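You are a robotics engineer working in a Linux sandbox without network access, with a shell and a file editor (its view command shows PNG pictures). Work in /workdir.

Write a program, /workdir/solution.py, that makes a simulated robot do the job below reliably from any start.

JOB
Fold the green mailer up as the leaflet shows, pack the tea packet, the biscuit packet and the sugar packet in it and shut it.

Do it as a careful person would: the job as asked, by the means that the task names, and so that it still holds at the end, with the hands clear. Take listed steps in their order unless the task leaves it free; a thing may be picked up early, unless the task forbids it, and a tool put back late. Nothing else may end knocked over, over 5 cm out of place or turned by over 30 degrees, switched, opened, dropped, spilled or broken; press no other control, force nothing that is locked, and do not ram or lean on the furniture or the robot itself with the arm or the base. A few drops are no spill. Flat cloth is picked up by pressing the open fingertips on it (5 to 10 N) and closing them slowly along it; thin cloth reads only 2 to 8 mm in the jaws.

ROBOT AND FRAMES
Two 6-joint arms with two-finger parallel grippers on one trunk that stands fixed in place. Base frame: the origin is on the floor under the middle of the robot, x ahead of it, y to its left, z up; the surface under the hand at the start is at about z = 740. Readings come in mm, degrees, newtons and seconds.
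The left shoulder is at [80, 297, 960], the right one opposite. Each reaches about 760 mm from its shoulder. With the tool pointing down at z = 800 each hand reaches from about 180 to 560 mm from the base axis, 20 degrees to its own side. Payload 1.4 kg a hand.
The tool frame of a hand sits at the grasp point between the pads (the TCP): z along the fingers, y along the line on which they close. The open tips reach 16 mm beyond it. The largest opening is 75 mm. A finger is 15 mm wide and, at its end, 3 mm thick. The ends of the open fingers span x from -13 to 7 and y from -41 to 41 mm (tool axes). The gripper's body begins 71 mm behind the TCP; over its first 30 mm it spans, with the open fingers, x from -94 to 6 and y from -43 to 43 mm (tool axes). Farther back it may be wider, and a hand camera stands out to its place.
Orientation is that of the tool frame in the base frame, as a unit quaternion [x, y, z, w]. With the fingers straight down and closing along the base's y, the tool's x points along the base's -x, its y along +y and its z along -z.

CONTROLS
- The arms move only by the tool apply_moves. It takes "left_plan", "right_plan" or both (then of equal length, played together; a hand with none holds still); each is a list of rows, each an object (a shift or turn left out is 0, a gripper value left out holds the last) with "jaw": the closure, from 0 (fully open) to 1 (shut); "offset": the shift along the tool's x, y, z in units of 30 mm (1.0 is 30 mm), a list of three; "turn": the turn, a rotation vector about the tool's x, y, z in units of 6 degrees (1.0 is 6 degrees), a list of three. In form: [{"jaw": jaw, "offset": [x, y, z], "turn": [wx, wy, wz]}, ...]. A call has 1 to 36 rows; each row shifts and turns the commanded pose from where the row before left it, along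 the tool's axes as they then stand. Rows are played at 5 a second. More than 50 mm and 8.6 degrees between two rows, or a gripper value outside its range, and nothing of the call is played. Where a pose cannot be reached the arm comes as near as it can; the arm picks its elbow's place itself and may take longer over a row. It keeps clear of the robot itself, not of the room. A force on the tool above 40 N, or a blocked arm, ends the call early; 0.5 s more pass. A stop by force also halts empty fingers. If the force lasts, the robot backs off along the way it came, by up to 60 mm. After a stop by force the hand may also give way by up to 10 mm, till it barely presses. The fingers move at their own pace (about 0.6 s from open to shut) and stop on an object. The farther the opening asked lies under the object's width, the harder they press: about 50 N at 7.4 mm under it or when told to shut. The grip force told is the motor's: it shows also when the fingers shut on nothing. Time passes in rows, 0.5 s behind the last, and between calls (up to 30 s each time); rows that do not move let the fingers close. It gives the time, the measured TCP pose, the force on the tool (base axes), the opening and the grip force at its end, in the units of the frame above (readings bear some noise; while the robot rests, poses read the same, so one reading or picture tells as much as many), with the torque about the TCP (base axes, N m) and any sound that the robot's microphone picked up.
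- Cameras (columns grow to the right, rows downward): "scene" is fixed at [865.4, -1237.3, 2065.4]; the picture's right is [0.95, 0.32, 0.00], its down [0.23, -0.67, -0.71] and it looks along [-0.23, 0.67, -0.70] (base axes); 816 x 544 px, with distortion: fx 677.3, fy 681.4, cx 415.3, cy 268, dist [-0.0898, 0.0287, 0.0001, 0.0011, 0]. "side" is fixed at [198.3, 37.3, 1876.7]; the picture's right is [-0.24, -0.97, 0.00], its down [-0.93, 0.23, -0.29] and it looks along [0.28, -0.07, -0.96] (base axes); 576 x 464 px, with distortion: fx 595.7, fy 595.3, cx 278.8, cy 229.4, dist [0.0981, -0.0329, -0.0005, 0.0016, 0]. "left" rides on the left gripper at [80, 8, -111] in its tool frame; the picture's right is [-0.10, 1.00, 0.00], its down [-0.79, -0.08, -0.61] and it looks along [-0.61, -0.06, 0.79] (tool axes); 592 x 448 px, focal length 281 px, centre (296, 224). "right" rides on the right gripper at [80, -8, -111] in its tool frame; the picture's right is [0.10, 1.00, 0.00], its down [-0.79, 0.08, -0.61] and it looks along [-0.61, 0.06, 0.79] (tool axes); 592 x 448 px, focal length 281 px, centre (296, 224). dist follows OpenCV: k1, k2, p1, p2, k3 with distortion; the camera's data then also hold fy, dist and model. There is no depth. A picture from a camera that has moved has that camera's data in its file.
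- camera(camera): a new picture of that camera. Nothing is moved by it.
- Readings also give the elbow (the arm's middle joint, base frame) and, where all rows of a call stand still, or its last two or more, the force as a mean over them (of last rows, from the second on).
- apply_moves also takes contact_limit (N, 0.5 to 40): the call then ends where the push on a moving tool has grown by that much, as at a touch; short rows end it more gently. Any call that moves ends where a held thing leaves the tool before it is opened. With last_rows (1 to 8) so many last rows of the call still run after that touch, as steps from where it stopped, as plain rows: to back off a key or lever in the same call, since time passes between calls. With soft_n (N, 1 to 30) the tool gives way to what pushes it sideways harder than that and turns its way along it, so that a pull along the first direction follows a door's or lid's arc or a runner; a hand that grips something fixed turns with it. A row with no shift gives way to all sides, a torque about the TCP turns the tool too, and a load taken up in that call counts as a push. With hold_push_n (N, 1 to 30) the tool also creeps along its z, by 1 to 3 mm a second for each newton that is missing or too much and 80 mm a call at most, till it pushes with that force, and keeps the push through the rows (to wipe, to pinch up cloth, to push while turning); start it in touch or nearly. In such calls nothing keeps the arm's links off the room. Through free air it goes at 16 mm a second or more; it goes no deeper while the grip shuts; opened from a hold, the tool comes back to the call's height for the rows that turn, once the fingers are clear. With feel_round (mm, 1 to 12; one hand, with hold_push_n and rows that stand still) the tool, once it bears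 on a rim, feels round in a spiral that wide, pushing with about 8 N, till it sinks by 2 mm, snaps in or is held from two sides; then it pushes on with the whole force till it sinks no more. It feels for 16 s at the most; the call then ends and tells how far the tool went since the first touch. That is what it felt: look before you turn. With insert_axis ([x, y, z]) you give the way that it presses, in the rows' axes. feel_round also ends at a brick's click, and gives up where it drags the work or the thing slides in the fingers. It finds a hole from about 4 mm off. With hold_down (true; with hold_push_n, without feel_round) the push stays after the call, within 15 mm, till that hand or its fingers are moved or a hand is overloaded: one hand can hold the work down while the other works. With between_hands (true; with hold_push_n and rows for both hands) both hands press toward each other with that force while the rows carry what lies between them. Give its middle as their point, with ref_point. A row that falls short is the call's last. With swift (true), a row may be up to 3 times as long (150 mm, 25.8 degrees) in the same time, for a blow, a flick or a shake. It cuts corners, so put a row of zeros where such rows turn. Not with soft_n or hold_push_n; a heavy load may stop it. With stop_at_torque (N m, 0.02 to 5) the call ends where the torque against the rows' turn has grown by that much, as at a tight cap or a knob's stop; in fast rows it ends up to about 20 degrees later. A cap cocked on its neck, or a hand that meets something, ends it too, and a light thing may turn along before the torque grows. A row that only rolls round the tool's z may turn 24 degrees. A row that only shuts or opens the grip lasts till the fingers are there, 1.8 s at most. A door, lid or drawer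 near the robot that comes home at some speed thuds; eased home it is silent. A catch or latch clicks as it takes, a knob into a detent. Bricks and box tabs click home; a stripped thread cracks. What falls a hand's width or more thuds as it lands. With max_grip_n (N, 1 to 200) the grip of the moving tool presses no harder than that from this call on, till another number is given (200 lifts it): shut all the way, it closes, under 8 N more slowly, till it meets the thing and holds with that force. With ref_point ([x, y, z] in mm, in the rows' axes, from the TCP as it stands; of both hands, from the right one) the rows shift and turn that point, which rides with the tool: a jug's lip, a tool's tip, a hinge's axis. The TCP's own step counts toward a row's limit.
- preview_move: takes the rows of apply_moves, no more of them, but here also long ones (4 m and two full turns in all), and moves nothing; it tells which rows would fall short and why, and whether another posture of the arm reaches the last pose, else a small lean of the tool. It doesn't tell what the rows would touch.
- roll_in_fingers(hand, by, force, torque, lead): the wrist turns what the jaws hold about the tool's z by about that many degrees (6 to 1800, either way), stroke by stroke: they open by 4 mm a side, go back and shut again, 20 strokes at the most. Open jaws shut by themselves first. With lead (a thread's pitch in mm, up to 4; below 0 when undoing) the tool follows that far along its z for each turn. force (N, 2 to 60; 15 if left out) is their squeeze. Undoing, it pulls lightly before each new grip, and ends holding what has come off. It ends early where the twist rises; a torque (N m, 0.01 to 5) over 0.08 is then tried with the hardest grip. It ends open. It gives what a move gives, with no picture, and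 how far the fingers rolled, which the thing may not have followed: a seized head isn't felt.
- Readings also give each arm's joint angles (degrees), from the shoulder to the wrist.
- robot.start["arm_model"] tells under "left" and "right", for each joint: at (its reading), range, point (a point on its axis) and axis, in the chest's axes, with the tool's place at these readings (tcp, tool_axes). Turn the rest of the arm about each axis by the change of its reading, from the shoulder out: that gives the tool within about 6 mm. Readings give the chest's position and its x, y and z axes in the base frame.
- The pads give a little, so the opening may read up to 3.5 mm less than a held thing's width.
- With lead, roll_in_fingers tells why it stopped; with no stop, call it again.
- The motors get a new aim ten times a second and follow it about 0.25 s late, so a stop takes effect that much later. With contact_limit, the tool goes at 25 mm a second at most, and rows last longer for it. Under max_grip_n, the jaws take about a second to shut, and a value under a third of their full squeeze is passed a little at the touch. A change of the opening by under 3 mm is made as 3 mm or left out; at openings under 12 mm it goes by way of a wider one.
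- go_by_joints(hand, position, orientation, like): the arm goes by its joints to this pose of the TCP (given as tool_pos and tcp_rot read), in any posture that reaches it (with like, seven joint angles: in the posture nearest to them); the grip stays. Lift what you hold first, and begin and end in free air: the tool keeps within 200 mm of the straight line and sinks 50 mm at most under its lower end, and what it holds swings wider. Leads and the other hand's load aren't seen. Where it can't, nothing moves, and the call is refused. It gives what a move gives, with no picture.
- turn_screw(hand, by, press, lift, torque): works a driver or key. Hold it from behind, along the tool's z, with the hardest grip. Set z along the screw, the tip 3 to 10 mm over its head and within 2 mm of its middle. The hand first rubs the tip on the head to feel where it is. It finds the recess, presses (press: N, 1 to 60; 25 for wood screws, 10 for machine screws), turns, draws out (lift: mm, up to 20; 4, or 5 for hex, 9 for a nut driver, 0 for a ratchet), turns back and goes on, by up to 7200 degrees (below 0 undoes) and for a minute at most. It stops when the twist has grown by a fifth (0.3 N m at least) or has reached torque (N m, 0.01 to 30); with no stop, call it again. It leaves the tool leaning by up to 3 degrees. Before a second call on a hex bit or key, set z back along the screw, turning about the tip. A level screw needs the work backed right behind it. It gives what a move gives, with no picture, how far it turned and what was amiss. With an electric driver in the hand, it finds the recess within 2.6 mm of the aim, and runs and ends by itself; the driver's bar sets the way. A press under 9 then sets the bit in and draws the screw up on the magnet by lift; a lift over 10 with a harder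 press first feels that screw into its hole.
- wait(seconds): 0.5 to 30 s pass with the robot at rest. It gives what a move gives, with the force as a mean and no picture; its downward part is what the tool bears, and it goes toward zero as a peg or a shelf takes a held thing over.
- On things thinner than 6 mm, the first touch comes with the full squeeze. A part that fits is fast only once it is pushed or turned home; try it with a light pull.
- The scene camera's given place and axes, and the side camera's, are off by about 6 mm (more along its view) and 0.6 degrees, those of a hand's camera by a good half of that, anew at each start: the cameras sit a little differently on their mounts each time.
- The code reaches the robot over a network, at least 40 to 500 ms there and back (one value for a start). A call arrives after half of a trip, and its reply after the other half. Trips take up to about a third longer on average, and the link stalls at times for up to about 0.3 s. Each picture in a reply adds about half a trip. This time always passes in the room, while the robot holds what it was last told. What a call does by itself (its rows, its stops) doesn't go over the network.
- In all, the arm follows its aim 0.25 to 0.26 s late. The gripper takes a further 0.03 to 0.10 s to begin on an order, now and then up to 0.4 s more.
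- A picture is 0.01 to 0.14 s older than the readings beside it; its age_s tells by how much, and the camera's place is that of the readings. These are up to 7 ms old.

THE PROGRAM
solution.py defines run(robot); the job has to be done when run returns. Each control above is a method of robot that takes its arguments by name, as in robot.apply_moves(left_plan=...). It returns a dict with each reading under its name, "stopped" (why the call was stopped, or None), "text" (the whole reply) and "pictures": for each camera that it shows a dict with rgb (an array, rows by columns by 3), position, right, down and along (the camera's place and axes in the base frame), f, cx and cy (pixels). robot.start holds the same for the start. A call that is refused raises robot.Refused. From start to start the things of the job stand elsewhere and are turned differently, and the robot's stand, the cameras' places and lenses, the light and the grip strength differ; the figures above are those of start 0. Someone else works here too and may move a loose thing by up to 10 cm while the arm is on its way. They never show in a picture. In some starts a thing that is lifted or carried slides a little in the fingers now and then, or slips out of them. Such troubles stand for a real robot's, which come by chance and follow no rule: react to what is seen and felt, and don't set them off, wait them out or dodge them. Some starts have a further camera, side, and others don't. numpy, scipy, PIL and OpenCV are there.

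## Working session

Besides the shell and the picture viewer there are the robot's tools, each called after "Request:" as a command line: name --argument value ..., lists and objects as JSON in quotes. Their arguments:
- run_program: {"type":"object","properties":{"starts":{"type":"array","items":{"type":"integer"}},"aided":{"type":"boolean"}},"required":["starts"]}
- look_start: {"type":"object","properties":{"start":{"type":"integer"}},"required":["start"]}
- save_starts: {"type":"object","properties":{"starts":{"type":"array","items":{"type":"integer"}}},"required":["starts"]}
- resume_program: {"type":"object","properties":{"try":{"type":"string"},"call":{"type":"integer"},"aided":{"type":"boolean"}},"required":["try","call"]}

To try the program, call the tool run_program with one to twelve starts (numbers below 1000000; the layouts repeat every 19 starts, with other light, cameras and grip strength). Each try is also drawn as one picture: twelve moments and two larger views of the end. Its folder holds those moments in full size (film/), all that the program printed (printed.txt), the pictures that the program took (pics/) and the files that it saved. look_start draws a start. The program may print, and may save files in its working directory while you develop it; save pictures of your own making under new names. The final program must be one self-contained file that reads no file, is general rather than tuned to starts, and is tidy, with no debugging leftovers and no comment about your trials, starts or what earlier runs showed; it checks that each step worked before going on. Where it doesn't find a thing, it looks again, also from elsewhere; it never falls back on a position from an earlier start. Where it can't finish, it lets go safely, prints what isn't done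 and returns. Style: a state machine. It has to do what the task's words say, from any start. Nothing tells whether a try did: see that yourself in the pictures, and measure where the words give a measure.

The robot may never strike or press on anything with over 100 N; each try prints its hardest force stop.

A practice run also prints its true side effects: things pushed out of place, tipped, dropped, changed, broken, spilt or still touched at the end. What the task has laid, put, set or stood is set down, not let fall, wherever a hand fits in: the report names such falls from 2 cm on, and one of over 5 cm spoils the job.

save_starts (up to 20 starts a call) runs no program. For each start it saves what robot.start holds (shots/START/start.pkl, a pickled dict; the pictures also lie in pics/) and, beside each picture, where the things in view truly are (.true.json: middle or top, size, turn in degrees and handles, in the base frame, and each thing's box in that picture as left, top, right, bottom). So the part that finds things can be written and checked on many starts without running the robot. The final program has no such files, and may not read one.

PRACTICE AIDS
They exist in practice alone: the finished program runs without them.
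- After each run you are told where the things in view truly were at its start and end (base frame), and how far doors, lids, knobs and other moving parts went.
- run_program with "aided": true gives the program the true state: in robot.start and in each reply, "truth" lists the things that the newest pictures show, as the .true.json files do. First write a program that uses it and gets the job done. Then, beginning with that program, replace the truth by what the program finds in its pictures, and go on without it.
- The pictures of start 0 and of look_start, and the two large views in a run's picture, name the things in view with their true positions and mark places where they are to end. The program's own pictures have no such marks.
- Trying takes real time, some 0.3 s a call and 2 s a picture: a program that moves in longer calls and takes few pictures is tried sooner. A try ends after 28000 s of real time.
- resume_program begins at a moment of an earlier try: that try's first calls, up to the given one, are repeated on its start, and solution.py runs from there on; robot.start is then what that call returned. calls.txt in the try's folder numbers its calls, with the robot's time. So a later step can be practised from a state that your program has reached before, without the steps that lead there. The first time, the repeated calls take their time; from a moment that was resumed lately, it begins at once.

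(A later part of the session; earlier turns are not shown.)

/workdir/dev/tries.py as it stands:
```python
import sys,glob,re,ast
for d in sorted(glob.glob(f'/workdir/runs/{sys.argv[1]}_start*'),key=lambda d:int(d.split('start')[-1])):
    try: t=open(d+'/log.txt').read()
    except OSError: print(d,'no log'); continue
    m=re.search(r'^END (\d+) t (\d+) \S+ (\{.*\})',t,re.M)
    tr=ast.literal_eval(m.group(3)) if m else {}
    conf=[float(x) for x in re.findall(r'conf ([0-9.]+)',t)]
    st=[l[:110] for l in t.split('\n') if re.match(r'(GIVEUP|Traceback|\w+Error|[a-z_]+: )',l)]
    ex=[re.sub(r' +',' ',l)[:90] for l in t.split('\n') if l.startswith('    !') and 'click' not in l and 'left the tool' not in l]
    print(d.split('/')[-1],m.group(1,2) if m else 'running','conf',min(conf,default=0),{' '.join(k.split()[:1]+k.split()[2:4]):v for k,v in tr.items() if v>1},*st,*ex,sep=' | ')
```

```bash
cd /workdir; python3 dev/tries.py 095; for d in runs/095_*; do echo $d; grep LOOK $d/log.txt | tail -1 | cut -c1-330; done
```

```text
095_start21 | ('600', '1214') | conf | 0.86 | {'put biscuit packet': 2, 'move blank into': 2, 'slide mailer into': 2, 'fold right ears': 2}
095_start47 | ('580', '1161') | conf | 0.85 | {'move blank into': 2, 'slide mailer into': 2}
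095_start68 | ('688', '1596') | conf | 0.86 | {'move blank into': 4, 'slide mailer into': 3, 'fold right ears': 2, 'lock left side': 2} |  ! 56 stopped in row 21 (right hand): the force on the tool passed its limit at 40 N (the 
095_start70 | ('587', '1372') | conf | 0.83 | {'slide mailer into': 3}
095_start72 | ('554', '1223') | conf | 0.86 | {'move blank into': 2, 'slide mailer into': 2}
095_start76 | ('577', '1395') | conf | 0.85 | {'slide mailer into': 2, 'pack sugar packet': 2}
095_start77 | ('662', '1335') | conf | 0.86 | {'move blank into': 5, 'slide mailer into': 2, 'fold right ears': 2, 'lock left side': 2}
095_start78 | ('590', '1164') | conf | 0.85 | {'put biscuit packet': 2, 'slide mailer into': 3}
095_start81 | ('691', '1373') | conf | 0.86 | {'move blank into': 6, 'slide mailer into': 3, 'fold right ears': 2, 'lock left side': 2}
095_start82 | ('666', '1539') | conf | 0.86 | {'move blank into': 11, 'slide mailer into': 2, 'fold right ears': 2} |  ! 541 stopped in row 6 (right hand): the force on the tool passed its limit at 40 N (the 
095_start83 | ('592', '1179') | conf | 0.86 | {'move blank into': 3, 'slide mailer into': 2}
095_start84 | ('605', '1368') | conf | 0.85 | {'move blank into': 2, 'slide mailer into': 2, 'fold right ears': 2, 'pack tea packet': 2}
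runs/095_start21
  LOOK 1.0s 600 conf 0.86 box (428.0, 14.0, 741.0, -92.0, 0) err [-0.1 -3.1] 0.2 | fron?=89 back?=91 lid?=92 tuck?=88 Loute=90 Lrim=90 Linne=90 LFear=90 LBear=90 Lwing=96 Route=90 Rrim=90 Rinne=89 RFear=90 RBear?=90 Rwing=96
runs/095_start47
  LOOK 0.9s 580 conf 0.85 box (425.0, 9.0, 741.0, -92.0, 0) err [-0.1  0.2] -0.7 | fron?=89 back?=91 lid?=91 tuck?=88 Loute=90 Lrim=90 Linne=90 LFear=90 LBear=90 Lwing=96 Route=90 Rrim=91 Rinne=89 RFear=90 RBear?=90 Rwing=97
runs/095_start68
  LOOK 1.0s 688 conf 0.88 box (426.0, 13.0, 741.0, -93.0, 0) err [-4.4 -3.9] -0.4 | fron?=89 back?=91 lid?=91 tuck?=88 Loute=90 Lrim=90 Linne=90 LFear=90 LBear=90 Lwing=98 Route=90 Rrim=90 Rinne=89 RFear=90 RBear?=90 Rwing=95
runs/095_start70
  LOOK 0.8s 587 conf 0.86 box (427.0, 15.0, 741.0, -93.0, 0) err [-1.8 -3.5] -0.8 | fron?=89 back?=91 lid?=91 tuck?=88 Loute=90 Lrim=91 Linne=89 LFear=90 LBear=90 Lwing=95 Route=90 Rrim=91 Rinne=89 RFear=90 RBear?=90 Rwing=97
runs/095_start72
  LOOK 0.9s 554 conf 0.91 box (429.0, 7.0, 741.0, -91.0, 0) err [-3.5 -0.4] -0.2 | fron?=89 back?=91 lid?=92 tuck?=88 Loute=90 Lrim=90 Linne=90 LFear=90 LBear=90 Lwing=97 Route=90 Rrim=90 Rinne=89 RFear=90 RBear?=90 Rwing=95
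runs/095_start76
  LOOK 0.8s 577 conf 0.88 box (432.0, 10.0, 741.0, -93.0, 0) err [-2.9 -1.3] -0.1 | fron?=89 back?=91 lid?=92 tuck?=88 Loute=90 Lrim=90 Linne=90 LFear=90 LBear=90 Lwing=98 Route=90 Rrim=90 Rinne=90 RFear=90 RBear?=90 Rwing=97
runs/095_start77
  LOOK 0.8s 662 conf 0.91 box (441.0, 9.0, 741.0, -93.0, 0) err [-4.7 -1.8] -0.2 | fron?=89 back?=91 lid?=92 tuck?=88 Loute=90 Lrim=90 Linne=90 LFear=90 LBear=90 Lwing=97 Route=90 Rrim=90 Rinne=89 RFear=90 RBear?=90 Rwing=94
runs/095_start78
  LOOK 0.9s 590 conf 0.87 box (432.0, 15.0, 741.0, -93.0, 0) err [ 1.  -3.2] 0.1 | fron?=89 back?=91 lid?=92 tuck?=88 Loute=90 Lrim=89 Linne=90 LFear=90 LBear=90 Lwing=97 Route=90 Rrim=90 Rinne=89 RFear=90 RBear?=90 Rwing=97
runs/095_start81
  LOOK 0.8s 691 conf 0.88 box (427.0, 7.0, 741.0, -92.0, 0) err [-3.3  1.8] -0.0 | fron?=89 back?=91 lid?=91 tuck?=88 Loute=90 Lrim=90 Linne=89 LFear=90 LBear=90 Lwing=97 Route=90 Rrim=91 Rinne=89 RFear=90 RBear?=90 Rwing=97
runs/095_start82
  LOOK 0.9s 666 conf 0.87 box (433.0, 15.0, 741.0, -93.0, 0) err [-4.7 -2. ] 0.2 | fron?=89 back?=91 lid=92 tuck?=88 Loute=90 Lrim=90 Linne=90 LFear=90 LBear=90 Lwing=98 Route=90 Rrim=90 Rinne=90 RFear=90 RBear?=90 Rwing=97
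runs/095_start83
  LOOK 0.8s 592 conf 0.88 box (426.0, 10.0, 741.0, -90.0, 0) err [-7.2  0.7] -0.6 | fron?=89 back?=91 lid?=91 tuck?=88 Loute=90 Lrim=89 Linne=90 LFear=90 LBear=90 Lwing=98 Route=90 Rrim=91 Rinne=89 RFear=90 RBear?=90 Rwing=96
runs/095_start84
  LOOK 0.8s 605 conf 0.88 box (428.0, 15.0, 741.0, -93.0, 0) err [-4.8 -4. ] -0.4 | fron?=89 back?=91 lid?=92 tuck?=88 Loute=90 Lrim=90 Linne=89 LFear=90 LBear=90 Lwing=97 Route=90 Rrim=91 Rinne=89 RFear=90 RBear?=90 Rwing=97
```

View /workdir/runs/095_start68/film.png

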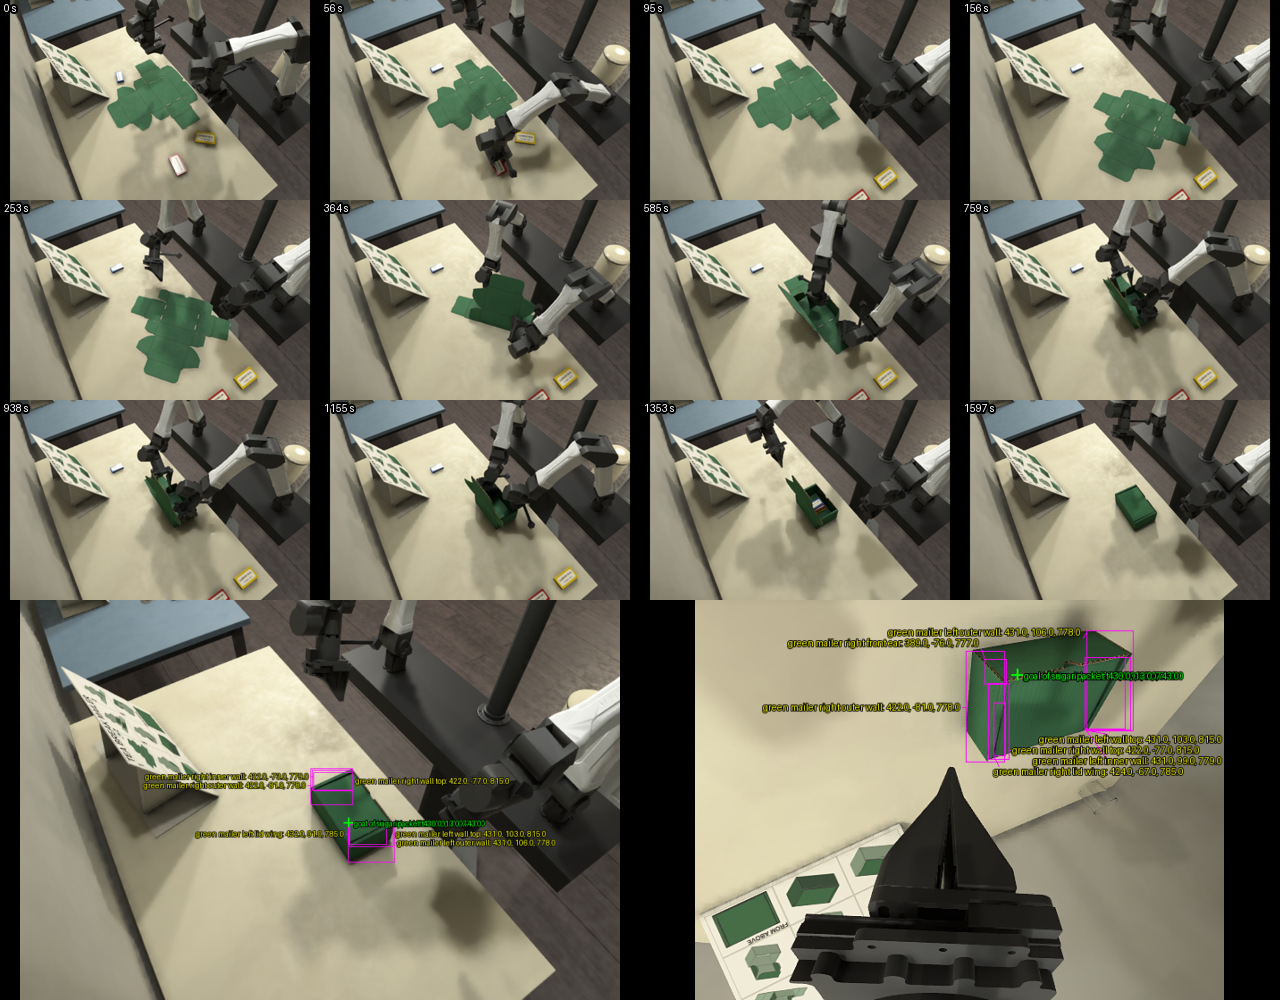

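```bash
cd /workdir; cp dev/prog.py dev/prog_095.py; grep -n -E "STATE|LOOK|CAL" runs/095_start82/log.txt | head -50 | cut -c1-200; grep -n -B8 -A6 "stopped in row" runs/095_start82/log.txt | cut -c1-260;  grep -n -B6 -A6 "stopped in row" runs/095_start68/log.txt | cut -c1-260
```

```text
1:STATE survey call 0 t 0 clock 22:32:49
6:  CAL 12 conf 0.88 box (455.0, -142.0, 741.0, 53.0, 0) err [-7.3 -2.1] 0.1 | 
9:STATE clear_table call 12 t 17 clock 22:33:22
19:STATE clear_table call 24 t 45 clock 22:34:11
29:STATE clear_table call 39 t 72 clock 22:34:54
30:STATE place_blank call 39 t 72 clock 22:34:54
32:  LOOK 0.3s 42 conf 0.89 box (455.0, -142.0, 741.0, 53.0, 0) err [-10.1  -1.5] 0.1 | 
36:STATE place_blank call 48 t 91 clock 22:35:39
38:  LOOK 0.4s 51 conf 0.90 box (475.0, -1.0, 742.0, 52.0, 0) err [-8.1 -0.6] -0.1 | 
42:STATE place_blank call 60 t 114 clock 22:36:30
44:  LOOK 0.4s 63 conf 0.89 box (478.0, 4.0, 741.0, 15.0, 0) err [-8.6 -2.6] -0.3 | 
48:STATE place_blank call 72 t 136 clock 22:37:20
50:  LOOK 0.4s 75 conf 0.89 box (468.0, 7.0, 742.0, -13.0, 0) err [-8.4 -1.6] -0.3 | 
54:STATE place_blank call 84 t 157 clock 22:38:02
56:  LOOK 0.5s 87 conf 0.90 box (460.0, 29.0, 742.0, -28.0, 0) err [-8.8 -1.8] -0.4 | 
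60:STATE place_blank call 93 t 175 clock 22:38:37
62:  LOOK 0.5s 96 conf 0.91 box (447.0, 43.0, 742.0, -36.0, 0) err [-9.2 -2.1] -0.1 | 
66:STATE place_blank call 102 t 193 clock 22:39:10
68:  LOOK 0.4s 105 conf 0.91 box (442.0, 46.0, 742.0, -38.0, 0) err [-8.4 -2.4] -0.2 | 
72:STATE place_blank call 111 t 210 clock 22:39:50
74:  LOOK 0.4s 114 conf 0.92 box (442.0, 45.0, 742.0, -38.0, 0) err [-8.9 -1.6] -0.5 | 
78:STATE place_blank call 120 t 228 clock 22:40:24
80:  LOOK 0.4s 123 conf 0.92 box (441.0, 45.0, 742.0, -39.0, 0) err [-8.8 -1.3] 0.2 | 
84:STATE place_blank call 129 t 246 clock 22:41:00
86:  LOOK 0.4s 132 conf 0.92 box (440.0, 46.0, 742.0, -39.0, 0) err [-8.5 -2.3] -0.3 | 
90:STATE place_blank call 138 t 263 clock 22:41:38
92:  LOOK 0.4s 141 conf 0.92 box (440.0, 46.0, 742.0, -40.0, 0) err [-9.4 -2.3] 0.3 | 
96:STATE place_blank call 147 t 281 clock 22:42:10
98:  LOOK 0.4s 150 conf 0.91 box (438.0, 46.0, 742.0, -40.0, 0) err [-8.8 -2.6] -0.4 | 
99:STATE calibrate call 150 t 285 clock 22:42:20
107:  CAL 171 conf 0.86 box (438.0, 46.0, 742.0, -40.0, 0) err [-7.7 -1.4] -0.3 | 
109:STATE back_wall call 171 t 319 clock 22:43:21
128:STATE back_wall call 189 t 355 clock 22:44:37
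130:  LOOK 0.4s 192 conf 0.93 box (438.0, 46.0, 742.0, -40.0, 0) err [-9.6 -1.6] -0.3 | RFear=23
144:STATE back_wall call 207 t 401 clock 22:46:21
146:  LOOK 0.6s 210 conf 0.91 box (438.0, 46.0, 741.0, -40.0, 0) err [-9.5 -0. ] -0.3 | fron=30
160:STATE back_wall call 224 t 455 clock 22:48:07
162:  LOOK 0.7s 227 conf 0.96 box (437.0, 44.0, 741.0, -40.0, 0) err [-9.9 -0.1] -0.3 | fron=37 back=52
175:STATE back_wall call 239 t 506 clock 22:50:02
177:  LOOK 0.9s 242 conf 0.93 box (434.0, 39.0, 741.0, -38.0, 0) err [-8.5 -1.8] 0.1 | fron=29 back=84 lid=-6 LBear=-13 RBear?=-13 Rwing?=-30(+14)
178:STATE front_wall call 242 t 511 clock 22:50:15
191:STATE front_wall call 254 t 565 clock 22:52:07
193:  LOOK 0.8s 257 conf 0.95 box (435.0, 40.0, 741.0, -37.0, 0) err [-5.8 -0.6] -0.6 | fron=90 back=84 lid=-7 LFear=-21 LBear=-13 RFear=-18 RBear?=-13 Rwing?=-30(+15)
194:STATE square_up call 257 t 570 clock 22:52:16
204:STATE square_up call 269 t 600 clock 22:53:11
206:  LOOK 0.5s 272 conf 0.97 box (416.0, 8.0, 741.0, -90.0, 0) err [-6.6 -1.1] 0.1 | fron?=90 back?=79 lid?=-7 LFear=-21 LBear=-13 RFear=-18 RBear?=-13 Rwing=-15
207:STATE ears call 272 t 604 clock 22:53:21
228:STATE ears call 298 t 670 clock 22:55:37
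230:  LOOK 1.3s 301 conf 0.97 box (416.0, 8.0, 741.0, -90.0, 0) err [-6.3  0.2] 0.2 | fron?=85 back?=76 lid?=-7 LFear=-21 LBear?=-13 RFear=86 RBear=91 Rwing=-15
251:STATE ears call 326 t 742 clock 22:58:10
296-   381 let_go:1461<lock_side:1623  r at[84 -64 94] e[3 -4 -1] F[0 -1 -2] w36.5 g0 | 
297-   382 right_back_wall:1566<lock_side:1624  r at[73 5 100] e[1 3 0] F[1 -3 0] w60.2 g0 | 
298-   383 right_back_wall:1567<lock_side:1624  r at[73 5 84] e[1 -3 -2] F[-1 -3 1] w60.2 g0 | 
299-   387 right_back_wall:1569<lock_side:1624  r at[69 12 78] e[-3 4 8] F[0 -2 14] w60.0 g0 | RBear=98
300-   388 right_back_wall:1570<lock_side:1624  r at[66 5 77] e[-6 10 9] F[1 3 9] w60.2 g0 | RBear=99 back=91
301-   389 right_back_wall:1571<lock_side:1624  r at[67 7 76] e[-5 12 8] F[0 3 8] w48.5 g1 | 
302-   390 seat_side:1608<lock_side:1625  l at[79 11 18] e[-1 0 -3] F[-3 3 18] w30.7 g5 | Linne=64
303-   391 seat_side:1609<lock_side:1625  l at[83 9 19] e[3 -2 -4] F[0 -2 -4] w30.5 g4 | 
304:    ! 392 stopped in row 5 (left hand): the held thing left the tool; the commanded pose is now the measured one
305-   395 seat_side:1611<lock_side:1625  r at[70 5 73] e[-2 10 5] F[1 -1 13] w48.2 g0 | RBear=91 Lrim=69 Linne=110 box(415,3,742,-91,0)
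306-   396 seat_side:1611<lock_side:1625  l at[89 9 20] e[-1 -2 -3] F[-3 3 -2] w10.3 g3 | 
307-   396 seat_side:1611<lock_side:1625  l at[89 9 20] e[-1 -2 -3] F[-3 3 -2] w10.3 g3 | 
308-   397 seat_side:1612<lock_side:1625  l at[83 9 19] e[-6 -2 -2] F[2 0 24] w10.6 g3 | 
309-   398 seat_side:1613<lock_side:1625  l at[82 11 20] e[-6 0 -1] F[1 -1 22] w14.4 g0 | 
310:    ! 399 stopped in row 11 (left hand): the held thing left the tool; the commanded pose is now the measured one
311-   402 seat_side:1611<lock_side:1625  r at[68 3 73] e[-4 8 5] F[2 1 12] w48.2 g0 | 
312-   403 seat_side:1611<lock_side:1625  l at[90 9 20] e[0 -2 -3] F[-1 -1 -3] w9.4 g1 | 
313-   403 seat_side:1611<lock_side:1625  l at[90 9 20] e[0 -2 -3] F[-1 -1 -3] w9.4 g1 | 
314-    ! 404 heard: click, click
315-   404 seat_side:1612<lock_side:1625  l at[87 9 13] e[-3 -2 -8] F[-2 0 27] w9.6 g2 | RBear=92 Lrim=90 Linne=90
316-   405 seat_side:1613<lock_side:1625  l at[83 9 15] e[-5 -2 -6] F[1 -1 27] w13.4 g0 | 
--
425-   532 rise:883<pack:1232  l at[-1 -3 109] e[-1 0 4] F[1 0 -2] w57.6 g0 | biscuit(422,1,768,177,0)
426-STATE fill_box call 532 t 1203 clock 23:15:43
427-   533 views_from:1022<fits:1036  l at[195 -100 200] e[2 -2 0] F[0 1 0] w0.0 g40 r at[187 -94 200] e[0 2 0] F[1 3 1] w0.0 g42 | 
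428-  LOOK 0.3s 535 conf 0.89 box (423.0, -3.0, 741.0, -90.0, 0) err [-6.  -0.5] -0.2 | fron?=90 back?=91 lid?=-7 Loute=90 Lrim=90 Linne=89 LFear=90 LBear?=90 Route=90 Rrim=90 Rinne=89 RFear=90 RBear=90 Rwing=-14
429-   536 lies_inside:1239<fill_box:1905  r at[-40 -8 122] e[0 -3 -3] F[2 -1 0] w74.9 g0 l at[334 -131 190] e[1 -3 0] F[-1 -3 -1] w0.0 g40 | 
430-   538 pick:1122<pack:1205  r at[398 -92 90] e[2 -2 -1] F[0 0 1] w60.0 g0 l at[334 -127 192] e[1 1 2] F[1 0 -2] w0.0 g40 | 
431-   packets sugar[ 334.4 -438. ] err[-8.6 -5. ] -0
432-   540 pick:1130<pack:1205  r at[436 -80 29] e[1 1 -1] F[-1 1 1] w60.0 g0 | 
433:    ! 541 stopped in row 6 (right hand): the force on the tool passed its limit at 40 N (the readings are from after the stop); the commanded pose is now the measured one
434-   544 pick:1132<pack:1205  l at[333 -129 190] e[0 0 0] F[0 0 1] w0.0 g40 | 
435-   545 pick:1132<pack:1205  r at[436 -81 8] e[1 0 2] F[-1 0 6] w60.0 g0 | 
436-   545 pick:1132<pack:1205  r at[436 -81 8] e[1 0 2] F[-1 0 6] w60.0 g0 | 
437-   546 grip:872<pick:1133  r at[436 -83 7] e[1 -2 2] F[0 -3 8] w45.6 g2 | 
438-   547 wait 0.5 w0.0,37.7 | sugar(341,-434,748,-71,0)
439-   549 pack:1219<fill_box:1914  r at[1 -3 93] e[1 -3 -5] F[0 0 0] w37.7 g16 | sugar(417,-5,835,0,0)
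39-STATE clear_table call 50 t 90 clock 22:35:21
40-STATE place_blank call 50 t 90 clock 22:35:21
41-   51 views_from:1022<fits:1036  l at[317 -75 200] e[1 0 0] F[1 2 2] w0.0 g45 r at[63 -73 199] e[0 1 -1] F[1 2 2] w0.0 g45 | 
42-  LOOK 0.3s 53 conf 0.91 box (401.0, -124.0, 741.0, -90.0, 0) err [-9.2 -2.8] -0.2 | 
43-   54 drag_blank:1297<place_blank:1777  l at[106 38 59] e[1 -2 -3] F[2 -3 -1] w0.0 g45 r at[104 39 59] e[-1 -2 -3] F[0 -2 1] w0.0 g45 | 
44-   55 drag_blank:1298<place_blank:1777  l at[104 41 9] e[-1 2 6] F[1 0 5] w0.0 g44 r at[104 42 6] e[-1 1 3] F[0 -1 5] w0.0 g45 | 
45:    ! 56 stopped in row 21 (right hand): the force on the tool passed its limit at 40 N (the readings are from after the stop); the commanded pose is now the measured one
46-   59 drag_blank:1299<place_blank:1777  l at[251 58 10] e[-4 8 5] F[-3 3 5] w0.0 g45 r at[-43 52 7] e[2 1 2] F[6 -4 10] w0.2 g1 | box(414,-6,741,-89,0)
47-   59 drag_blank:1299<place_blank:1777  l at[251 58 10] e[-4 8 5] F[-3 3 5] w0.0 g45 r at[-43 52 7] e[2 1 2] F[6 -4 10] w0.2 g1 | 
48-STATE place_blank call 62 t 114 clock 22:36:13
49-   63 views_from:1022<fits:1036  l at[167 -89 200] e[0 -5 0] F[0 1 1] w0.0 g44 r at[213 -85 199] e[0 -3 -1] F[-1 3 0] w0.0 g0 | box(413,-4,742,-88,0)
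50-  LOOK 0.4s 65 conf 0.89 box (413.0, -4.0, 742.0, -88.0, 0) err [-6.9 -2.7] -0.6 | 
51-   66 drag_blank:1297<place_blank:1777  l at[104 42 57] e[-1 -1 -5] F[1 -2 1] w0.0 g44 r at[104 37 61] e[-1 0 -1] F[1 -3 1] w0.0 g0 | 
--
266-   324 let_go:1461<lock_side:1623  r at[82 -62 94] e[2 -2 -1] F[-1 -1 -1] w36.5 g0 | 
267-   325 right_back_wall:1566<lock_side:1624  r at[74 4 97] e[2 2 -3] F[-1 0 1] w60.4 g0 | box(421,8,742,-91,0)
268-   326 right_back_wall:1567<lock_side:1624  r at[73 8 85] e[1 0 -1] F[0 -4 1] w60.4 g0 | 
269-   327 right_back_wall:1569<lock_side:1624  r at[69 12 77] e[-3 4 7] F[0 -3 12] w60.0 g0 | RBear=99
270-   328 right_back_wall:1570<lock_side:1624  r at[66 6 76] e[-6 11 8] F[0 2 9] w60.2 g0 | back=91
271-   329 right_back_wall:1571<lock_side:1624  r at[67 8 75] e[-5 13 7] F[0 3 8] w48.5 g0 | box(419,8,741,-92,0)
272:    ! 330 stopped in row 14 (left hand): the held thing left the tool; the commanded pose is now the measured one
273-   333 seat_side:1608<lock_side:1625  r at[68 4 73] e[-4 9 5] F[1 0 11] w48.5 g0 | Linne=68 RBear=92 Lrim=95
274-   334 seat_side:1608<lock_side:1625  l at[76 8 17] e[-4 -3 -4] F[-2 1 20] w30.8 g5 | Linne=66 LBear=91
275-   334 seat_side:1608<lock_side:1625  l at[76 8 17] e[-4 -3 -4] F[-2 1 20] w30.8 g5 | 
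276-   335 seat_side:1609<lock_side:1625  l at[81 7 18] e[1 -4 -5] F[-1 -1 -2] w30.8 g5 | 
277:    ! 336 stopped in row 4 (left hand): the held thing left the tool; the commanded pose is now the measured one
278-   339 seat_side:1611<lock_side:1625  r at[69 3 72] e[-3 8 4] F[0 2 11] w48.5 g0 | Linne=109 Lrim=69 fron=89 LBear=90 box(420,4,742,-92,0)
279-   340 seat_side:1611<lock_side:1625  l at[87 6 20] e[-3 -5 -3] F[-3 1 -3] w10.8 g3 | 
280-   340 seat_side:1611<lock_side:1625  l at[87 6 20] e[-3 -5 -3] F[-3 1 -3] w10.8 g3 | 
281-   341 seat_side:1612<lock_side:1625  l at[82 9 19] e[-8 -2 -2] F[-1 -2 23] w10.6 g3 | 
282-   342 seat_side:1613<lock_side:1625  l at[80 9 19] e[-8 -2 -2] F[1 -3 23] w13.7 g0 | 
283-   343 seat_side:1611<lock_side:1625  l at[88 9 21] e[-2 -2 -2] F[0 -2 0] w10.4 g4 | 
--
314-   379 right_back_wall:1567<lock_side:1624  r at[72 6 84] e[0 -2 -2] F[0 -3 1] w60.2 g0 | 
315-   383 right_back_wall:1569<lock_side:1624  r at[69 9 75] e[-3 1 5] F[2 -1 14] w60.0 g0 | RBear=90
316-   384 right_back_wall:1570<lock_side:1624  r at[67 8 75] e[-5 13 7] F[0 2 8] w60.4 g0 | RBear=92
317-   385 right_back_wall:1571<lock_side:1624  r at[68 10 75] e[-4 15 7] F[1 3 8] w48.5 g1 | box(420,3,741,-93,0)
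318-   386 seat_side:1608<lock_side:1625  l at[78 10 20] e[-2 -1 -1] F[0 -1 19] w31.7 g0 | Linne=107 RBear=91
319-   387 seat_side:1609<lock_side:1625  l at[81 11 23] e[1 0 0] F[0 0 -2] w31.5 g0 | 
320:    ! 388 stopped in row 4 (left hand): the held thing left the tool; the commanded pose is now the measured one
321-   391 seat_side:1611<lock_side:1625  r at[69 8 72] e[-3 13 4] F[-1 3 9] w48.6 g1 | Linne=109 box(420,1,742,-93,0)
322:    ! 392 stopped in row 7 (left hand): the held thing left the tool; the commanded pose is now the measured one
323-   395   r at[69 8 72] e[-3 13 4] F[0 1 12] w48.5 g1 | 
324-   396   l at[89 11 23] e[-1 0 0] F[-2 0 -2] w10.6 g2 | 
325-   396 seat_side:1611<lock_side:1625  l at[89 11 23] e[-1 0 0] F[-2 0 -2] w10.6 g2 | 
326-   396 seat_side:1611<lock_side:1625  l at[89 11 23] e[-1 0 0] F[-2 0 -2] w10.6 g2 | 
327-   397 seat_side:1612<lock_side:1625  l at[85 12 19] e[-5 1 -2] F[0 -1 23] w10.6 g3 | 
328-   398 seat_side:1613<lock_side:1625  l at[81 12 20] e[-7 1 -1] F[1 -1 22] w13.7 g0 | RBear=90
--
401-   481 roll_side:1587<lock_side:1621  r at[95 6 91] e[8 -8 -10] F[3 -2 2] w64.2 g0 l at[40 -59 44] e[-3 1 0] F[3 1 18] w2.5 g36 | Route=90 Rrim=44 Rinne=12
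402-   482 roll_side:1588<lock_side:1621  r at[86 5 78] e[-2 -6 -3] F[2 -1 2] w64.4 g0 l at[40 -58 44] e[-3 1 0] F[4 2 20] w2.5 g36 | Rrim=75 Rinne=11
403-   483 roll_side:1588<lock_side:1621  r at[70 1 55] e[-12 -8 -3] F[2 -3 1] w64.4 g1 l at[39 -59 44] e[-4 1 1] F[1 1 18] w2.5 g36 | Rrim=99 Rinne=14
404-   484 roll_side:1588<lock_side:1621  r at[68 0 32] e[-18 -6 -1] F[1 -2 2] w55.7 g0 l at[39 -59 44] e[-4 1 0] F[3 0 18] w2.5 g36 | Rinne=36
405-   485 roll_side:1594<lock_side:1621  r at[70 7 25] e[1 -4 -1] F[3 -3 2] w50.4 g1 | Rinne=44 RBear=92
406-   486 seat_side:1608<lock_side:1625  r at[78 12 18] e[-2 1 -3] F[-1 2 17] w30.2 g5 | Rrim=98 Rinne=64 RBear=90
407:    ! 487 stopped in row 6 (right hand): the held thing left the tool; the commanded pose is now the measured one
408-   490 seat_side:1609<lock_side:1625  l at[40 -59 44] e[-3 1 0] F[3 -1 16] w2.5 g36 | box(422,9,742,-89,1)
409-   491 seat_side:1609<lock_side:1625  r at[82 9 20] e[2 -2 -3] F[0 0 -2] w30.0 g4 | 
410-   491 seat_side:1609<lock_side:1625  r at[82 9 20] e[2 -2 -3] F[0 0 -2] w30.0 g4 | 
411:    ! 492 stopped in row 5 (right hand): the held thing left the tool; the commanded pose is now the measured one
412-   495 seat_side:1611<lock_side:1625  l at[40 -59 44] e[-3 1 0] F[2 0 18] w2.5 g35 | Rrim=69 Rinne=110
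413-   496 seat_side:1611<lock_side:1625  r at[92 10 20] e[2 -1 -3] F[-2 2 -2] w9.5 g1 | Rrim=78 Rinne=102
414-   496 seat_side:1611<lock_side:1625  r at[92 10 20] e[2 -1 -3] F[-2 2 -2] w9.5 g1 | 
415-    ! 497 heard: click, click
416-   497 seat_side:1612<lock_side:1625  r at[86 10 17] e[-4 -1 -4] F[1 2 21] w9.7 g1 | Rrim=90 Rinne=90
417-   498 seat_side:1613<lock_side:1625  r at[84 11 18] e[-4 0 -3] F[2 -2 21] w13.7 g0 | 
--
434-   517 pick:1132<pack:1205  l at[448 -64 4] e[2 -1 -1] F[-1 0 5] w74.9 g0 | 
435-   518 grip:872<pick:1133  l at[447 -63 6] e[0 1 0] F[1 1 -1] w56.2 g0 | 
436-   519 wait 0.5 w52.8,0.0 | tea(360,452,749,-180,0)
437-   521 pack:1219<fill_box:1914  l at[0 -2 96] e[0 -2 -2] F[0 0 2] w52.8 g16 | tea(427,9,838,-180,1)
438-   526 pack:1225<fill_box:1914  l at[0 1 95] e[0 0 -1] F[1 -2 0] w52.8 g16 | tea(429,6,837,-180,0)
439-   527 pack:1227<fill_box:1914  l at[0 -1 61] e[0 -2 -2] F[0 0 1] w52.8 g16 | tea(428,8,803,-180,1)
440:    ! 528 stopped in row 5 (left hand): the held thing left the tool; the commanded pose is now the measured one
441-   531 pack:1227<fill_box:1914  r at[334 -133 189] e[0 0 -1] F[2 3 0] w0.0 g42 | tea(427,8,751,-180,0)
442-   532 pack:1227<fill_box:1914  l at[-3 3 24] e[-3 3 16] F[0 -2 13] w0.0 g10 | tea(429,8,751,-180,0)
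443-   532 pack:1227<fill_box:1914  l at[-3 3 24] e[-3 3 16] F[0 -2 13] w0.0 g10 | 
444-   533 pack:1229<fill_box:1914  l at[446 -63 5] e[0 0 -1] F[1 -1 8] w0.0 g10 | 
445-   534 grip:872<pack:1231  l at[423 -65 9] e[-23 -1 3] F[-4 2 4] w63.6 g0 | 
446-   536 rise:883<pack:1232  l at[448 -65 105] e[1 -1 0] F[-2 -1 -3] w64.0 g0 | 
```

```bash
cd /workdir; cat src/d_packets.py
```

```text
# ---------------------------------------------------------------- handling packets

GRASP_TILT = 27
Grasp = namedtuple('Grasp', 'hand yaw tilt lean room merit')


def leaning(tilt, back):
    """Tool axes that close along X, with the hand leaning back toward the robot and out to its own side."""
    return rx(back) @ tool(tilt, 0, -90)


def ease(hand, aims):
    """The least room that these aims leave: degrees to a joint's limit, or mm to the table or the robot's trunk."""
    centres, radii = np.vstack([aim.p + BODY_BALLS[:, :3] @ aim.R.T for aim in aims]), np.tile(BODY_BALLS[:, 3], len(aims))
    gaps = np.minimum(centres[:, 2] - TABLE, from_trunk(centres))
    return min(min(inverse(hand, aim.p, aim.R)[1] for aim in aims), (gaps - radii).min() - 8)


def grasp_at(name, centre, yaw, tilt, lean):
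    """The aim that straddles a packet across its width."""
    axes, opening = rz(yaw) @ rx(lean) @ ry(tilt) @ np.diag([1.0, -1, -1]), min(75, PACKETS[name][1] + 22)
    tip = np.array([*centre[:2], centre[2] - PACKETS[name][2] / 2 + 2 + clearance(axes, opening)])
    return Aim(tip - axes @ TIP, axes, opening, NONE)


def grasp_room(hand, aim):
    return ease(hand, [aim, raised(aim, 28), drawn_back(raised(aim, 10), 85)])


def grasps(name, packet, tilts=(GRASP_TILT,), leans=(0,)):
    """The grasps that are within easy reach, the easiest first."""
    options = []
    for hand in HANDS:
        for style in corners((packet.yaw, packet.yaw + 180), tilts, leans):
            room = grasp_room(hand, grasp_at(name, packet.centre, *style))
            merit = min(room, 15) - 0.1 * abs(style[1]) - 0.6 * abs(style[2]) + 0.02 * SIDE[hand] * packet.centre[1]
            if room > 3:
                options.append(Grasp(hand, *style, room, merit))
    return sorted(options, key=lambda grasp: -grasp.merit)


def note_packets(job, views, names):
    """Notes where these packets lie on the table, each from the nearest camera that shows it."""
    for name in names:
        job.packets.pop(name, None)
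        found = [(norm(packet.centre - view.eye) * (1 + packet.misfit), packet) for view in views
                 for packet in [find_packet(view, name)] if packet]
        if found:
            job.packets[name] = min(found, key=lambda pair: pair[0])[1]


def seek_packets(job, names):
    """Looks over the table for these packets, from one place after another."""
    for pose in SURVEY + CALIBRATION[:1]:
        note_packets(job, job.views_from(pose), names)
        names = [name for name in names if name not in job.packets]
        if not names:
            return
    note_packets(job, [job.view(camera) for camera in job.robot.start['pictures'] if camera not in HANDS], names)
    if any(name not in job.packets for name in names):
        raise GiveUp(f'cannot find the {names[0]} packet')


def pick(job, name, grasp):
    """Takes a packet after a look from just above it. Gives its grasp, or None if the packet was not there."""
    hand, known = grasp.hand, job.packets[name]
    above = drawn_back(raised(grasp_at(name, known.centre, *grasp[1:4]), 10), 85)
    job.fly({hand: above, OTHER[hand]: ROOM.aim(OTHER[hand], *REST)}, hold=2)
    note_packets(job, [job.view(hand)], [name])
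    packet = job.packets.get(name)
    if not packet or norm(packet.centre - known.centre) > 20 or abs(wrap(packet.yaw - known.yaw, 180)) > 12:
        return None
    del job.packets[name]
    grasp = grasp._replace(yaw=grasp.yaw + wrap(packet.yaw - grasp.yaw, 180))
    aim = grasp_at(name, packet.centre, *grasp[1:4])
    job.go(hand, [drawn_back(raised(aim, 25), 10), raised(aim, 25)])
    job.settle(hand)
    job.go(hand, aim, step=10, hold=1)
    if job.miss(hand)[2] < 8 and abs(job.grip(hand, 0, max_grip_n=20) - PACKETS[name][1]) < 6:
        return grasp
    job.grip(hand, 75)
    job.rise(hand, 50)
    return None


def hook(job, name, spot):
    """Draws a packet that is too far away for a grasp toward a spot, with the shut fingertips behind it."""
    packet = job.packets.pop(name)
    hand = L if packet.centre[1] > 0 else R
    pull = spot - packet.centre
    way = pull / norm(pull)
    behind = packet.centre - way * (28 - ((packet_corners(name, NONE, packet.yaw)) @ way).min())
    out = behind - shoulder(hand)
    options = []
    for tilt, roll in corners((15, 30, 42), (0, -45, 45, -90, 90), (0,))[:, :2]:
        axes = tool(tilt, np.degrees(np.arctan2(-out[1], -out[0])), roll)
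        start = Aim(np.array([*behind[:2], TABLE + 5 + clearance(axes)]) - axes @ TIP, axes, 0, NONE)
        aims = [raised(start, 60), start, start._replace(p=start.p + way * min(norm(pull) + 25, 130))]
        options.append((min(ease(hand, aims), 10) - 0.05 * tilt, aims))
    above, start, end = max(options, key=lambda option: option[0])[1]
    job.fly({hand: above})
    job.go(hand, [start, end], step=12)
    job.go(hand, [end._replace(p=end.p - 15 * way), raised(end._replace(p=end.p - 15 * way), 60)])


def parked(name, packet):
    """Whether a packet lies out of the way of the folding, leaves room for another, and can be taken for packing."""
    x, y = packet.centre[:2]
    return (y > 425 or y < -385) and (300 < x < 410 or x > 490) and any(way.room > 6 for way in grasps(name, packet))


def parking_spots(job, name):
    """The freest spots beside the working area, each with its merit."""
    here = job.packets[name].centre
    others = [packet.centre[:2] for other, packet in job.packets.items() if other != name]
    mailer = Shape(job.box, job.tracker.angles)
    spots = corners((360, 385, 515, 540), (450, 490, 530) if here[1] > 0 else (-410, -450), (here[2],))

    def merit(spot):
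        gap = min([mailer.distance(spot[None])[0] + 30] + [norm((spot[:2] - other) * [0.85, 1]) for other in others])
        return min(gap, 120) - 0.03 * norm(spot - here) - 0.05 * abs(spot[1])

    spots = [(merit(spot), spot) for spot in spots if parked(name, Packet(spot, 0, 0))]
    return sorted(spots, key=lambda pair: -pair[0])[:5]


def park(job, name):
    """Carries a packet low over the table to a free spot, and lays it about lengthwise away from the robot."""
    packet, spots, options = job.packets[name], parking_spots(job, name), []
    for grasp in grasps(name, packet, range(-40, 41, 10), (0, -8, 8))[:24]:
        start = raised(grasp_at(name, packet.centre, *grasp[1:4]), 26)
        for merit, spot in spots:
            for yaw in (0, 180, 30, -30, 150, 210, 60, -60, 120, 240):
                end = grasp_at(name, spot, yaw, grasp.tilt, grasp.lean)
                if grasp_room(grasp.hand, end) > 4 and ease(grasp.hand, between(start, raised(end, 26), 999, 30)) > 4:
                    options.append((merit + 0.3 * grasp.merit - 0.1 * abs(wrap(yaw, 180)), grasp, end))
    if not options:
        return hook(job, name, spots[0][1])
    grasp, end = max(options, key=lambda option: option[0])[1:]
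    if not pick(job, name, grasp):
        return None
    hand, held = grasp.hand, end._replace(w=0)
    job.go(hand, [raised(job.goal(hand), 26), raised(held, 26), raised(held, 10), held], step=30, turn=8)
    job.grip(hand, end.w)
    job.go(hand, [raised(end, 25), drawn_back(raised(end, 10), 85)], step=40, hold=2)
    return note_packets(job, [job.view(hand)], [name])


def pack(job, name, grasp):
    """Lays a packet on the middle of the floor, or on the packets there. If it meets something, takes it back."""
    if not pick(job, name, grasp):
        return
    job.expect()
    hand, box, (length, width, _) = grasp.hand, job.box, PACKETS[name]
    attitude, level = leaning(0, GRASP_TILT), CARD + sum(PACKETS[other][2] for other in job.packed)

    def at(x, y, z, opening=0):
        return box.aim(hand, (x, y, z + 2 + clearance(attitude)), attitude, opening)

    taken = job.goal(hand)
    if box.tip_of(hand, taken)[0] > 300:
        way = [raised(taken, 20), at(300, 0, 40), at(200, -10, 110), at(60, -5, 110)]
    else:
        way = [raised(taken, 110), at(60, -5, 110)]
    job.go(hand, way + [at(0, 0, 105), at(0, 0, 92)], step=30, turn=8)
    if job.arm[hand].w < width - 12:
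        return
    job.settle(hand)
    end = near_end(job.view(hand), name)
    y = 3 if end is None else np.clip(3 - box.from_room(end)[1] - length / 2, -22, 22)
    job.go(hand, at(0, y, 90), step=9)
    for height in (58, level - 1):
        job.go(hand, at(0, y, height), step=9, hold=1)
        if job.miss(hand)[2] > 14:
            job.go(hand, [at(0, y, 110)] + way[::-1] + [taken], step=30, turn=8)
            break
    job.grip(hand, width + 10)
    job.rise(hand, 105)


def lies_inside(job, name):
    """Whether a look down into the mailer shows this packet."""
    hand = min(HANDS, key=lambda hand: norm(job.goal(hand).p - job.box.origin))
    above = job.box.aim(hand, (-40, -5, 125), rx(18) @ tool(0, 0, 0), 75)
    job.fly({hand: above, OTHER[hand]: ROOM.aim(OTHER[hand], *REST)}, hold=2)
    view = job.view(hand)
    mouth = np.zeros_like(view.free)
    fill(mouth, view.project(job.box.to_room(corners((-80, 80), (-50, 50), (75,)))), 1)
    return (coloured(view, name) * mouth).sum() > 250
```

```bash
cd /workdir; sed -n 30,98p runs/095_start82/log.txt | grep -v -E "STATE|views_from" | cut -c1-200; grep -h -A4 "STATE place_blank" runs/095_start81/log.txt | grep -v -E "STATE|views_from|^--" | cut -c1-200 | head -0; for s in 21 78; do sed -n 1,45p runs/095_start$s/log.txt | grep -E "packets|STATE" | cut -c1-200; done
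```

```text
  LOOK 0.3s 42 conf 0.89 box (455.0, -142.0, 741.0, 53.0, 0) err [-10.1  -1.5] 0.1 | 
   43 drag_blank:1297<place_blank:1777  l at[-82 104 60] e[2 1 -2] F[-1 3 1] w0.0 g42 r at[-85 -24 59] e[-1 -1 -3] F[-2 3 0] w0.0 g40 | 
   44 drag_blank:1298<place_blank:1777  l at[-84 100 8] e[0 -3 5] F[0 1 4] w0.0 g41 r at[-81 -25 6] e[3 -2 3] F[-2 0 4] w0.0 g40 | 
   45 drag_blank:1299<place_blank:1777  l at[-221 166 10] e[-5 -8 5] F[2 -2 6] w0.0 g41 r at[47 46 5] e[-2 -2 0] F[-7 -2 8] w0.0 g40 | box(477,-1,741,52,0)
  LOOK 0.4s 51 conf 0.90 box (475.0, -1.0, 742.0, 52.0, 0) err [-8.1 -0.6] -0.1 | 
   52 drag_blank:1297<place_blank:1777  l at[-37 137 59] e[2 0 -3] F[0 3 0] w0.0 g41 r at[-39 -56 59] e[0 2 -3] F[-3 2 0] w0.0 g40 | 
   53 drag_blank:1298<place_blank:1777  l at[-39 134 9] e[1 -3 6] F[-1 1 7] w0.0 g41 r at[-38 -60 5] e[1 -2 2] F[1 -1 3] w0.0 g40 | 
   54 drag_blank:1299<place_blank:1777  l at[-131 77 7] e[5 3 2] F[3 5 8] w0.0 g41 r at[-60 42 10] e[12 -2 5] F[3 -4 4] w0.0 g39 | box(475,4,741,17,0)
  LOOK 0.4s 63 conf 0.89 box (478.0, 4.0, 741.0, 15.0, 0) err [-8.6 -2.6] -0.3 | 
   64 drag_blank:1297<place_blank:1777  l at[29 141 62] e[1 0 0] F[2 1 0] w0.0 g42 r at[23 -61 59] e[-4 0 -3] F[-5 -2 1] w0.0 g40 | 
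   65 drag_blank:1298<place_blank:1777  l at[26 140 8] e[-2 -1 5] F[1 1 6] w0.0 g41 r at[29 -63 4] e[1 -2 1] F[-2 0 3] w0.0 g39 | 
   66 drag_blank:1299<place_blank:1777  l at[-53 134 8] e[7 -4 3] F[4 4 7] w0.0 g41 r at[-72 -10 11] e[15 0 6] F[4 -4 6] w0.0 g40 | box(468,7,741,-11,0)
  LOOK 0.4s 75 conf 0.89 box (468.0, 7.0, 742.0, -13.0, 0) err [-8.4 -1.6] -0.3 | 
   76 drag_blank:1297<place_blank:1777  l at[51 133 62] e[-1 2 0] F[2 1 0] w0.0 g41 r at[53 -50 59] e[1 1 -3] F[-3 -3 0] w0.0 g40 | 
   77 drag_blank:1298<place_blank:1777  l at[51 131 8] e[-1 0 5] F[1 0 5] w0.0 g42 r at[52 -49 5] e[0 2 2] F[1 -1 6] w0.0 g39 | 
   78 drag_blank:1299<place_blank:1777  l at[29 170 7] e[5 -2 2] F[6 -3 8] w0.0 g41 r at[-27 -28 10] e[7 10 5] F[4 -1 6] w0.0 g40 | box(457,31,742,-27,0)
  LOOK 0.5s 87 conf 0.90 box (460.0, 29.0, 742.0, -28.0, 0) err [-8.8 -1.8] -0.4 | 
   88 drag_blank:1297<place_blank:1777  l at[63 124 61] e[0 1 -1] F[3 0 0] w0.0 g41 r at[60 -41 58] e[-3 2 -4] F[-2 -2 0] w0.0 g40 | 
   89 drag_blank:1298<place_blank:1777  l at[61 125 8] e[-2 1 5] F[1 2 4] w0.0 g42 r at[64 -42 5] e[1 1 2] F[0 0 3] w0.0 g40 | 
   90 drag_blank:1299<place_blank:1777  l at[63 143 8] e[0 2 3] F[2 -3 8] w0.0 g42 r at[16 -44 10] e[8 13 5] F[4 1 5] w0.0 g40 | box(448,43,741,-35,0)
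  LOOK 0.5s 96 conf 0.91 box (447.0, 43.0, 742.0, -36.0, 0) err [-9.2 -2.1] -0.1 | 
   97 drag_blank:1297<place_blank:1777  l at[66 118 61] e[-3 -1 -1] F[2 -2 0] w0.0 g41 r at[66 -37 61] e[-3 2 -1] F[-1 -4 1] w0.0 g40 | 
   98 drag_blank:1298<place_blank:1777  l at[68 120 8] e[-1 1 5] F[1 0 4] w0.0 g42 r at[69 -38 6] e[0 1 3] F[-1 -1 3] w0.0 g40 | 
   99 drag_blank:1299<place_blank:1777  l at[68 123 8] e[0 -2 3] F[2 -3 8] w0.0 g42 r at[47 -41 10] e[7 14 5] F[5 3 6] w0.0 g39 | box(443,45,741,-38,0)
  LOOK 0.4s 105 conf 0.91 box (442.0, 46.0, 742.0, -38.0, 0) err [-8.4 -2.4] -0.2 | 
   106 drag_blank:1297<place_blank:1777  l at[70 119 61] e[0 1 -1] F[3 -1 1] w0.0 g41 r at[65 -37 60] e[-6 1 -2] F[-2 -3 0] w0.0 g39 | 
   107 drag_blank:1298<place_blank:1777  l at[69 118 8] e[-1 0 5] F[2 1 6] w0.0 g41 r at[70 -37 6] e[0 1 3] F[-1 -1 4] w0.0 g40 | 
   108 drag_blank:1299<place_blank:1777  l at[70 122 8] e[0 0 3] F[5 -2 8] w0.0 g42 r at[54 -38 10] e[6 14 5] F[4 3 5] w0.0 g40 | 
  LOOK 0.4s 114 conf 0.92 box (442.0, 45.0, 742.0, -38.0, 0) err [-8.9 -1.6] -0.5 | 
   115 drag_blank:1297<place_blank:1777  l at[71 119 61] e[0 1 -1] F[3 -2 0] w0.0 g42 r at[67 -37 60] e[-3 1 -2] F[-2 -4 1] w0.0 g40 | 
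   116 drag_blank:1298<place_blank:1777  l at[70 118 7] e[0 1 4] F[0 0 4] w0.0 g41 r at[70 -36 5] e[-1 2 2] F[-1 0 6] w0.0 g40 | 
   117 drag_blank:1299<place_blank:1777  l at[70 122 8] e[-1 0 3] F[3 -2 9] w0.0 g42 r at[56 -36 10] e[7 14 5] F[5 4 6] w0.0 g40 | 
  LOOK 0.4s 123 conf 0.92 box (441.0, 45.0, 742.0, -39.0, 0) err [-8.8 -1.3] 0.2 | 
   124 drag_blank:1297<place_blank:1777  l at[70 119 62] e[-1 1 0] F[3 -2 0] w0.0 g42 r at[67 -36 58] e[-3 1 -4] F[-1 -4 0] w0.0 g40 | 
   125 drag_blank:1298<place_blank:1777  l at[70 121 8] e[-1 3 5] F[1 1 4] w0.0 g41 r at[71 -35 6] e[0 2 3] F[0 -2 3] w0.0 g40 | 
   126 drag_blank:1299<place_blank:1777  l at[69 122 8] e[-1 1 3] F[4 -3 8] w0.0 g41 r at[57 -37 10] e[6 13 5] F[4 4 5] w0.0 g40 | 
  LOOK 0.4s 132 conf 0.92 box (440.0, 46.0, 742.0, -39.0, 0) err [-8.5 -2.3] -0.3 | 
   133 drag_blank:1297<place_blank:1777  l at[71 118 60] e[0 1 -2] F[2 -1 1] w0.0 g42 r at[66 -35 58] e[-5 3 -4] F[-1 -3 1] w0.0 g40 | 
   134 drag_blank:1298<place_blank:1777  l at[71 120 8] e[-1 3 5] F[2 0 5] w0.0 g42 r at[70 -36 5] e[-1 1 2] F[0 0 4] w0.0 g40 | 
   135 drag_blank:1299<place_blank:1777  l at[70 122 9] e[-2 1 4] F[3 -3 9] w0.0 g41 r at[58 -35 10] e[7 14 5] F[5 4 5] w0.0 g39 | 
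  LOOK 0.4s 141 conf 0.92 box (440.0, 46.0, 742.0, -40.0, 0) err [-9.4 -2.3] 0.3 | 
   142 drag_blank:1297<place_blank:1777  l at[71 118 60] e[0 1 -2] F[3 -2 0] w0.0 g42 r at[69 -36 59] e[-3 1 -3] F[-1 -4 1] w0.0 g40 | 
   143 drag_blank:1298<place_blank:1777  l at[70 118 8] e[-1 1 5] F[1 0 5] w0.0 g42 r at[72 -35 6] e[1 2 3] F[-1 0 4] w0.0 g40 | 
   144 drag_blank:1299<place_blank:1777  l at[70 123 8] e[-2 2 3] F[3 -2 9] w0.0 g42 r at[60 -34 9] e[7 14 4] F[5 4 6] w0.0 g39 | box(439,46,741,-40,0)
  LOOK 0.4s 150 conf 0.91 box (438.0, 46.0, 742.0, -40.0, 0) err [-8.8 -2.6] -0.4 | 
STATE survey call 0 t 0 clock 22:32:49
   packets tea[539.3 332.6] err[-1.7 -1.4] 0 biscuit[328.7 372.4] err[ 0.7 -1.6] 0 sugar[ 301.4 -214.8] err[ 0.4 -0.8] 0
STATE clear_table call 12 t 13 clock 22:33:15
   packets biscuit[326.6 374.7] err[-1.4  0.7] 0
STATE clear_table call 22 t 35 clock 22:33:46
   23 views_from:1022<seek_packets:1109  l at[345 -54 280] e[0 -3 0] F[-1 -1 -2] w74.9 g0 r at[305 -315 281] e[0 -1 1] F[-1 0 -2] w74.5 g0 | 
   packets biscuit LOST
   26 views_from:1022<seek_packets:1109  l at[352 -71 238] e[0 -1 -2] F[-1 1 1] w74.9 g0 r at[296 -333 239] e[-1 -1 -1] F[0 2 2] w74.5 g0 | 
   packets biscuit[276.1 409.5] err[ 0.1 -0.5] -1
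   packets biscuit[273.8 410.6] err[-2.2  0.6] -2
   packets biscuit[355.4 448.4] err[-2.6 -1.6] -1
STATE clear_table call 43 t 60 clock 22:34:31
   packets tea[538.4 330.8] err[-2.6 -3.2] 0
   packets tea[535.8 452.8] err[-2.2 -0.2] -0
STATE clear_table call 58 t 79 clock 22:35:04
   packets sugar[ 300.5 -216.6] err[-0.5 -2.6] -0
STATE survey call 0 t 0 clock 22:33:24
   packets tea[540.6 331.9] err[-0.4 -2.1] 1 biscuit[329.4 372.3] err[ 1.4 -1.7] 0 sugar[ 301.6 -215.6] err[ 0.6 -1.6] 0
STATE clear_table call 12 t 12 clock 22:33:53
   packets biscuit[327.3 374. ] err[-0.7 -0. ] 0
STATE clear_table call 24 t 31 clock 22:34:19
   25 views_from:1022<seek_packets:1109  l at[346 -55 281] e[1 -2 1] F[-1 -1 -1] w74.9 g0 r at[302 -315 280] e[-2 -1 0] F[-1 1 -1] w74.9 g0 | 
   packets biscuit[391.1 343.2] err[ 3.1 -1.8] -0
   packets biscuit[386.7 342.3] err[-1.3 -2.7] -1
   packets biscuit[384.9 453.4] err[-1.1  0.4] 0
STATE clear_table call 39 t 52 clock 22:34:53
   packets tea[538.7 331.4] err[-2.3 -2.6] 1
   packets tea[539.  455.7] err[-1.  -0.3] 1
STATE clear_table call 51 t 68 clock 22:35:20
   packets sugar[ 300.3 -216.8] err[-0.7 -2.8] 0
```

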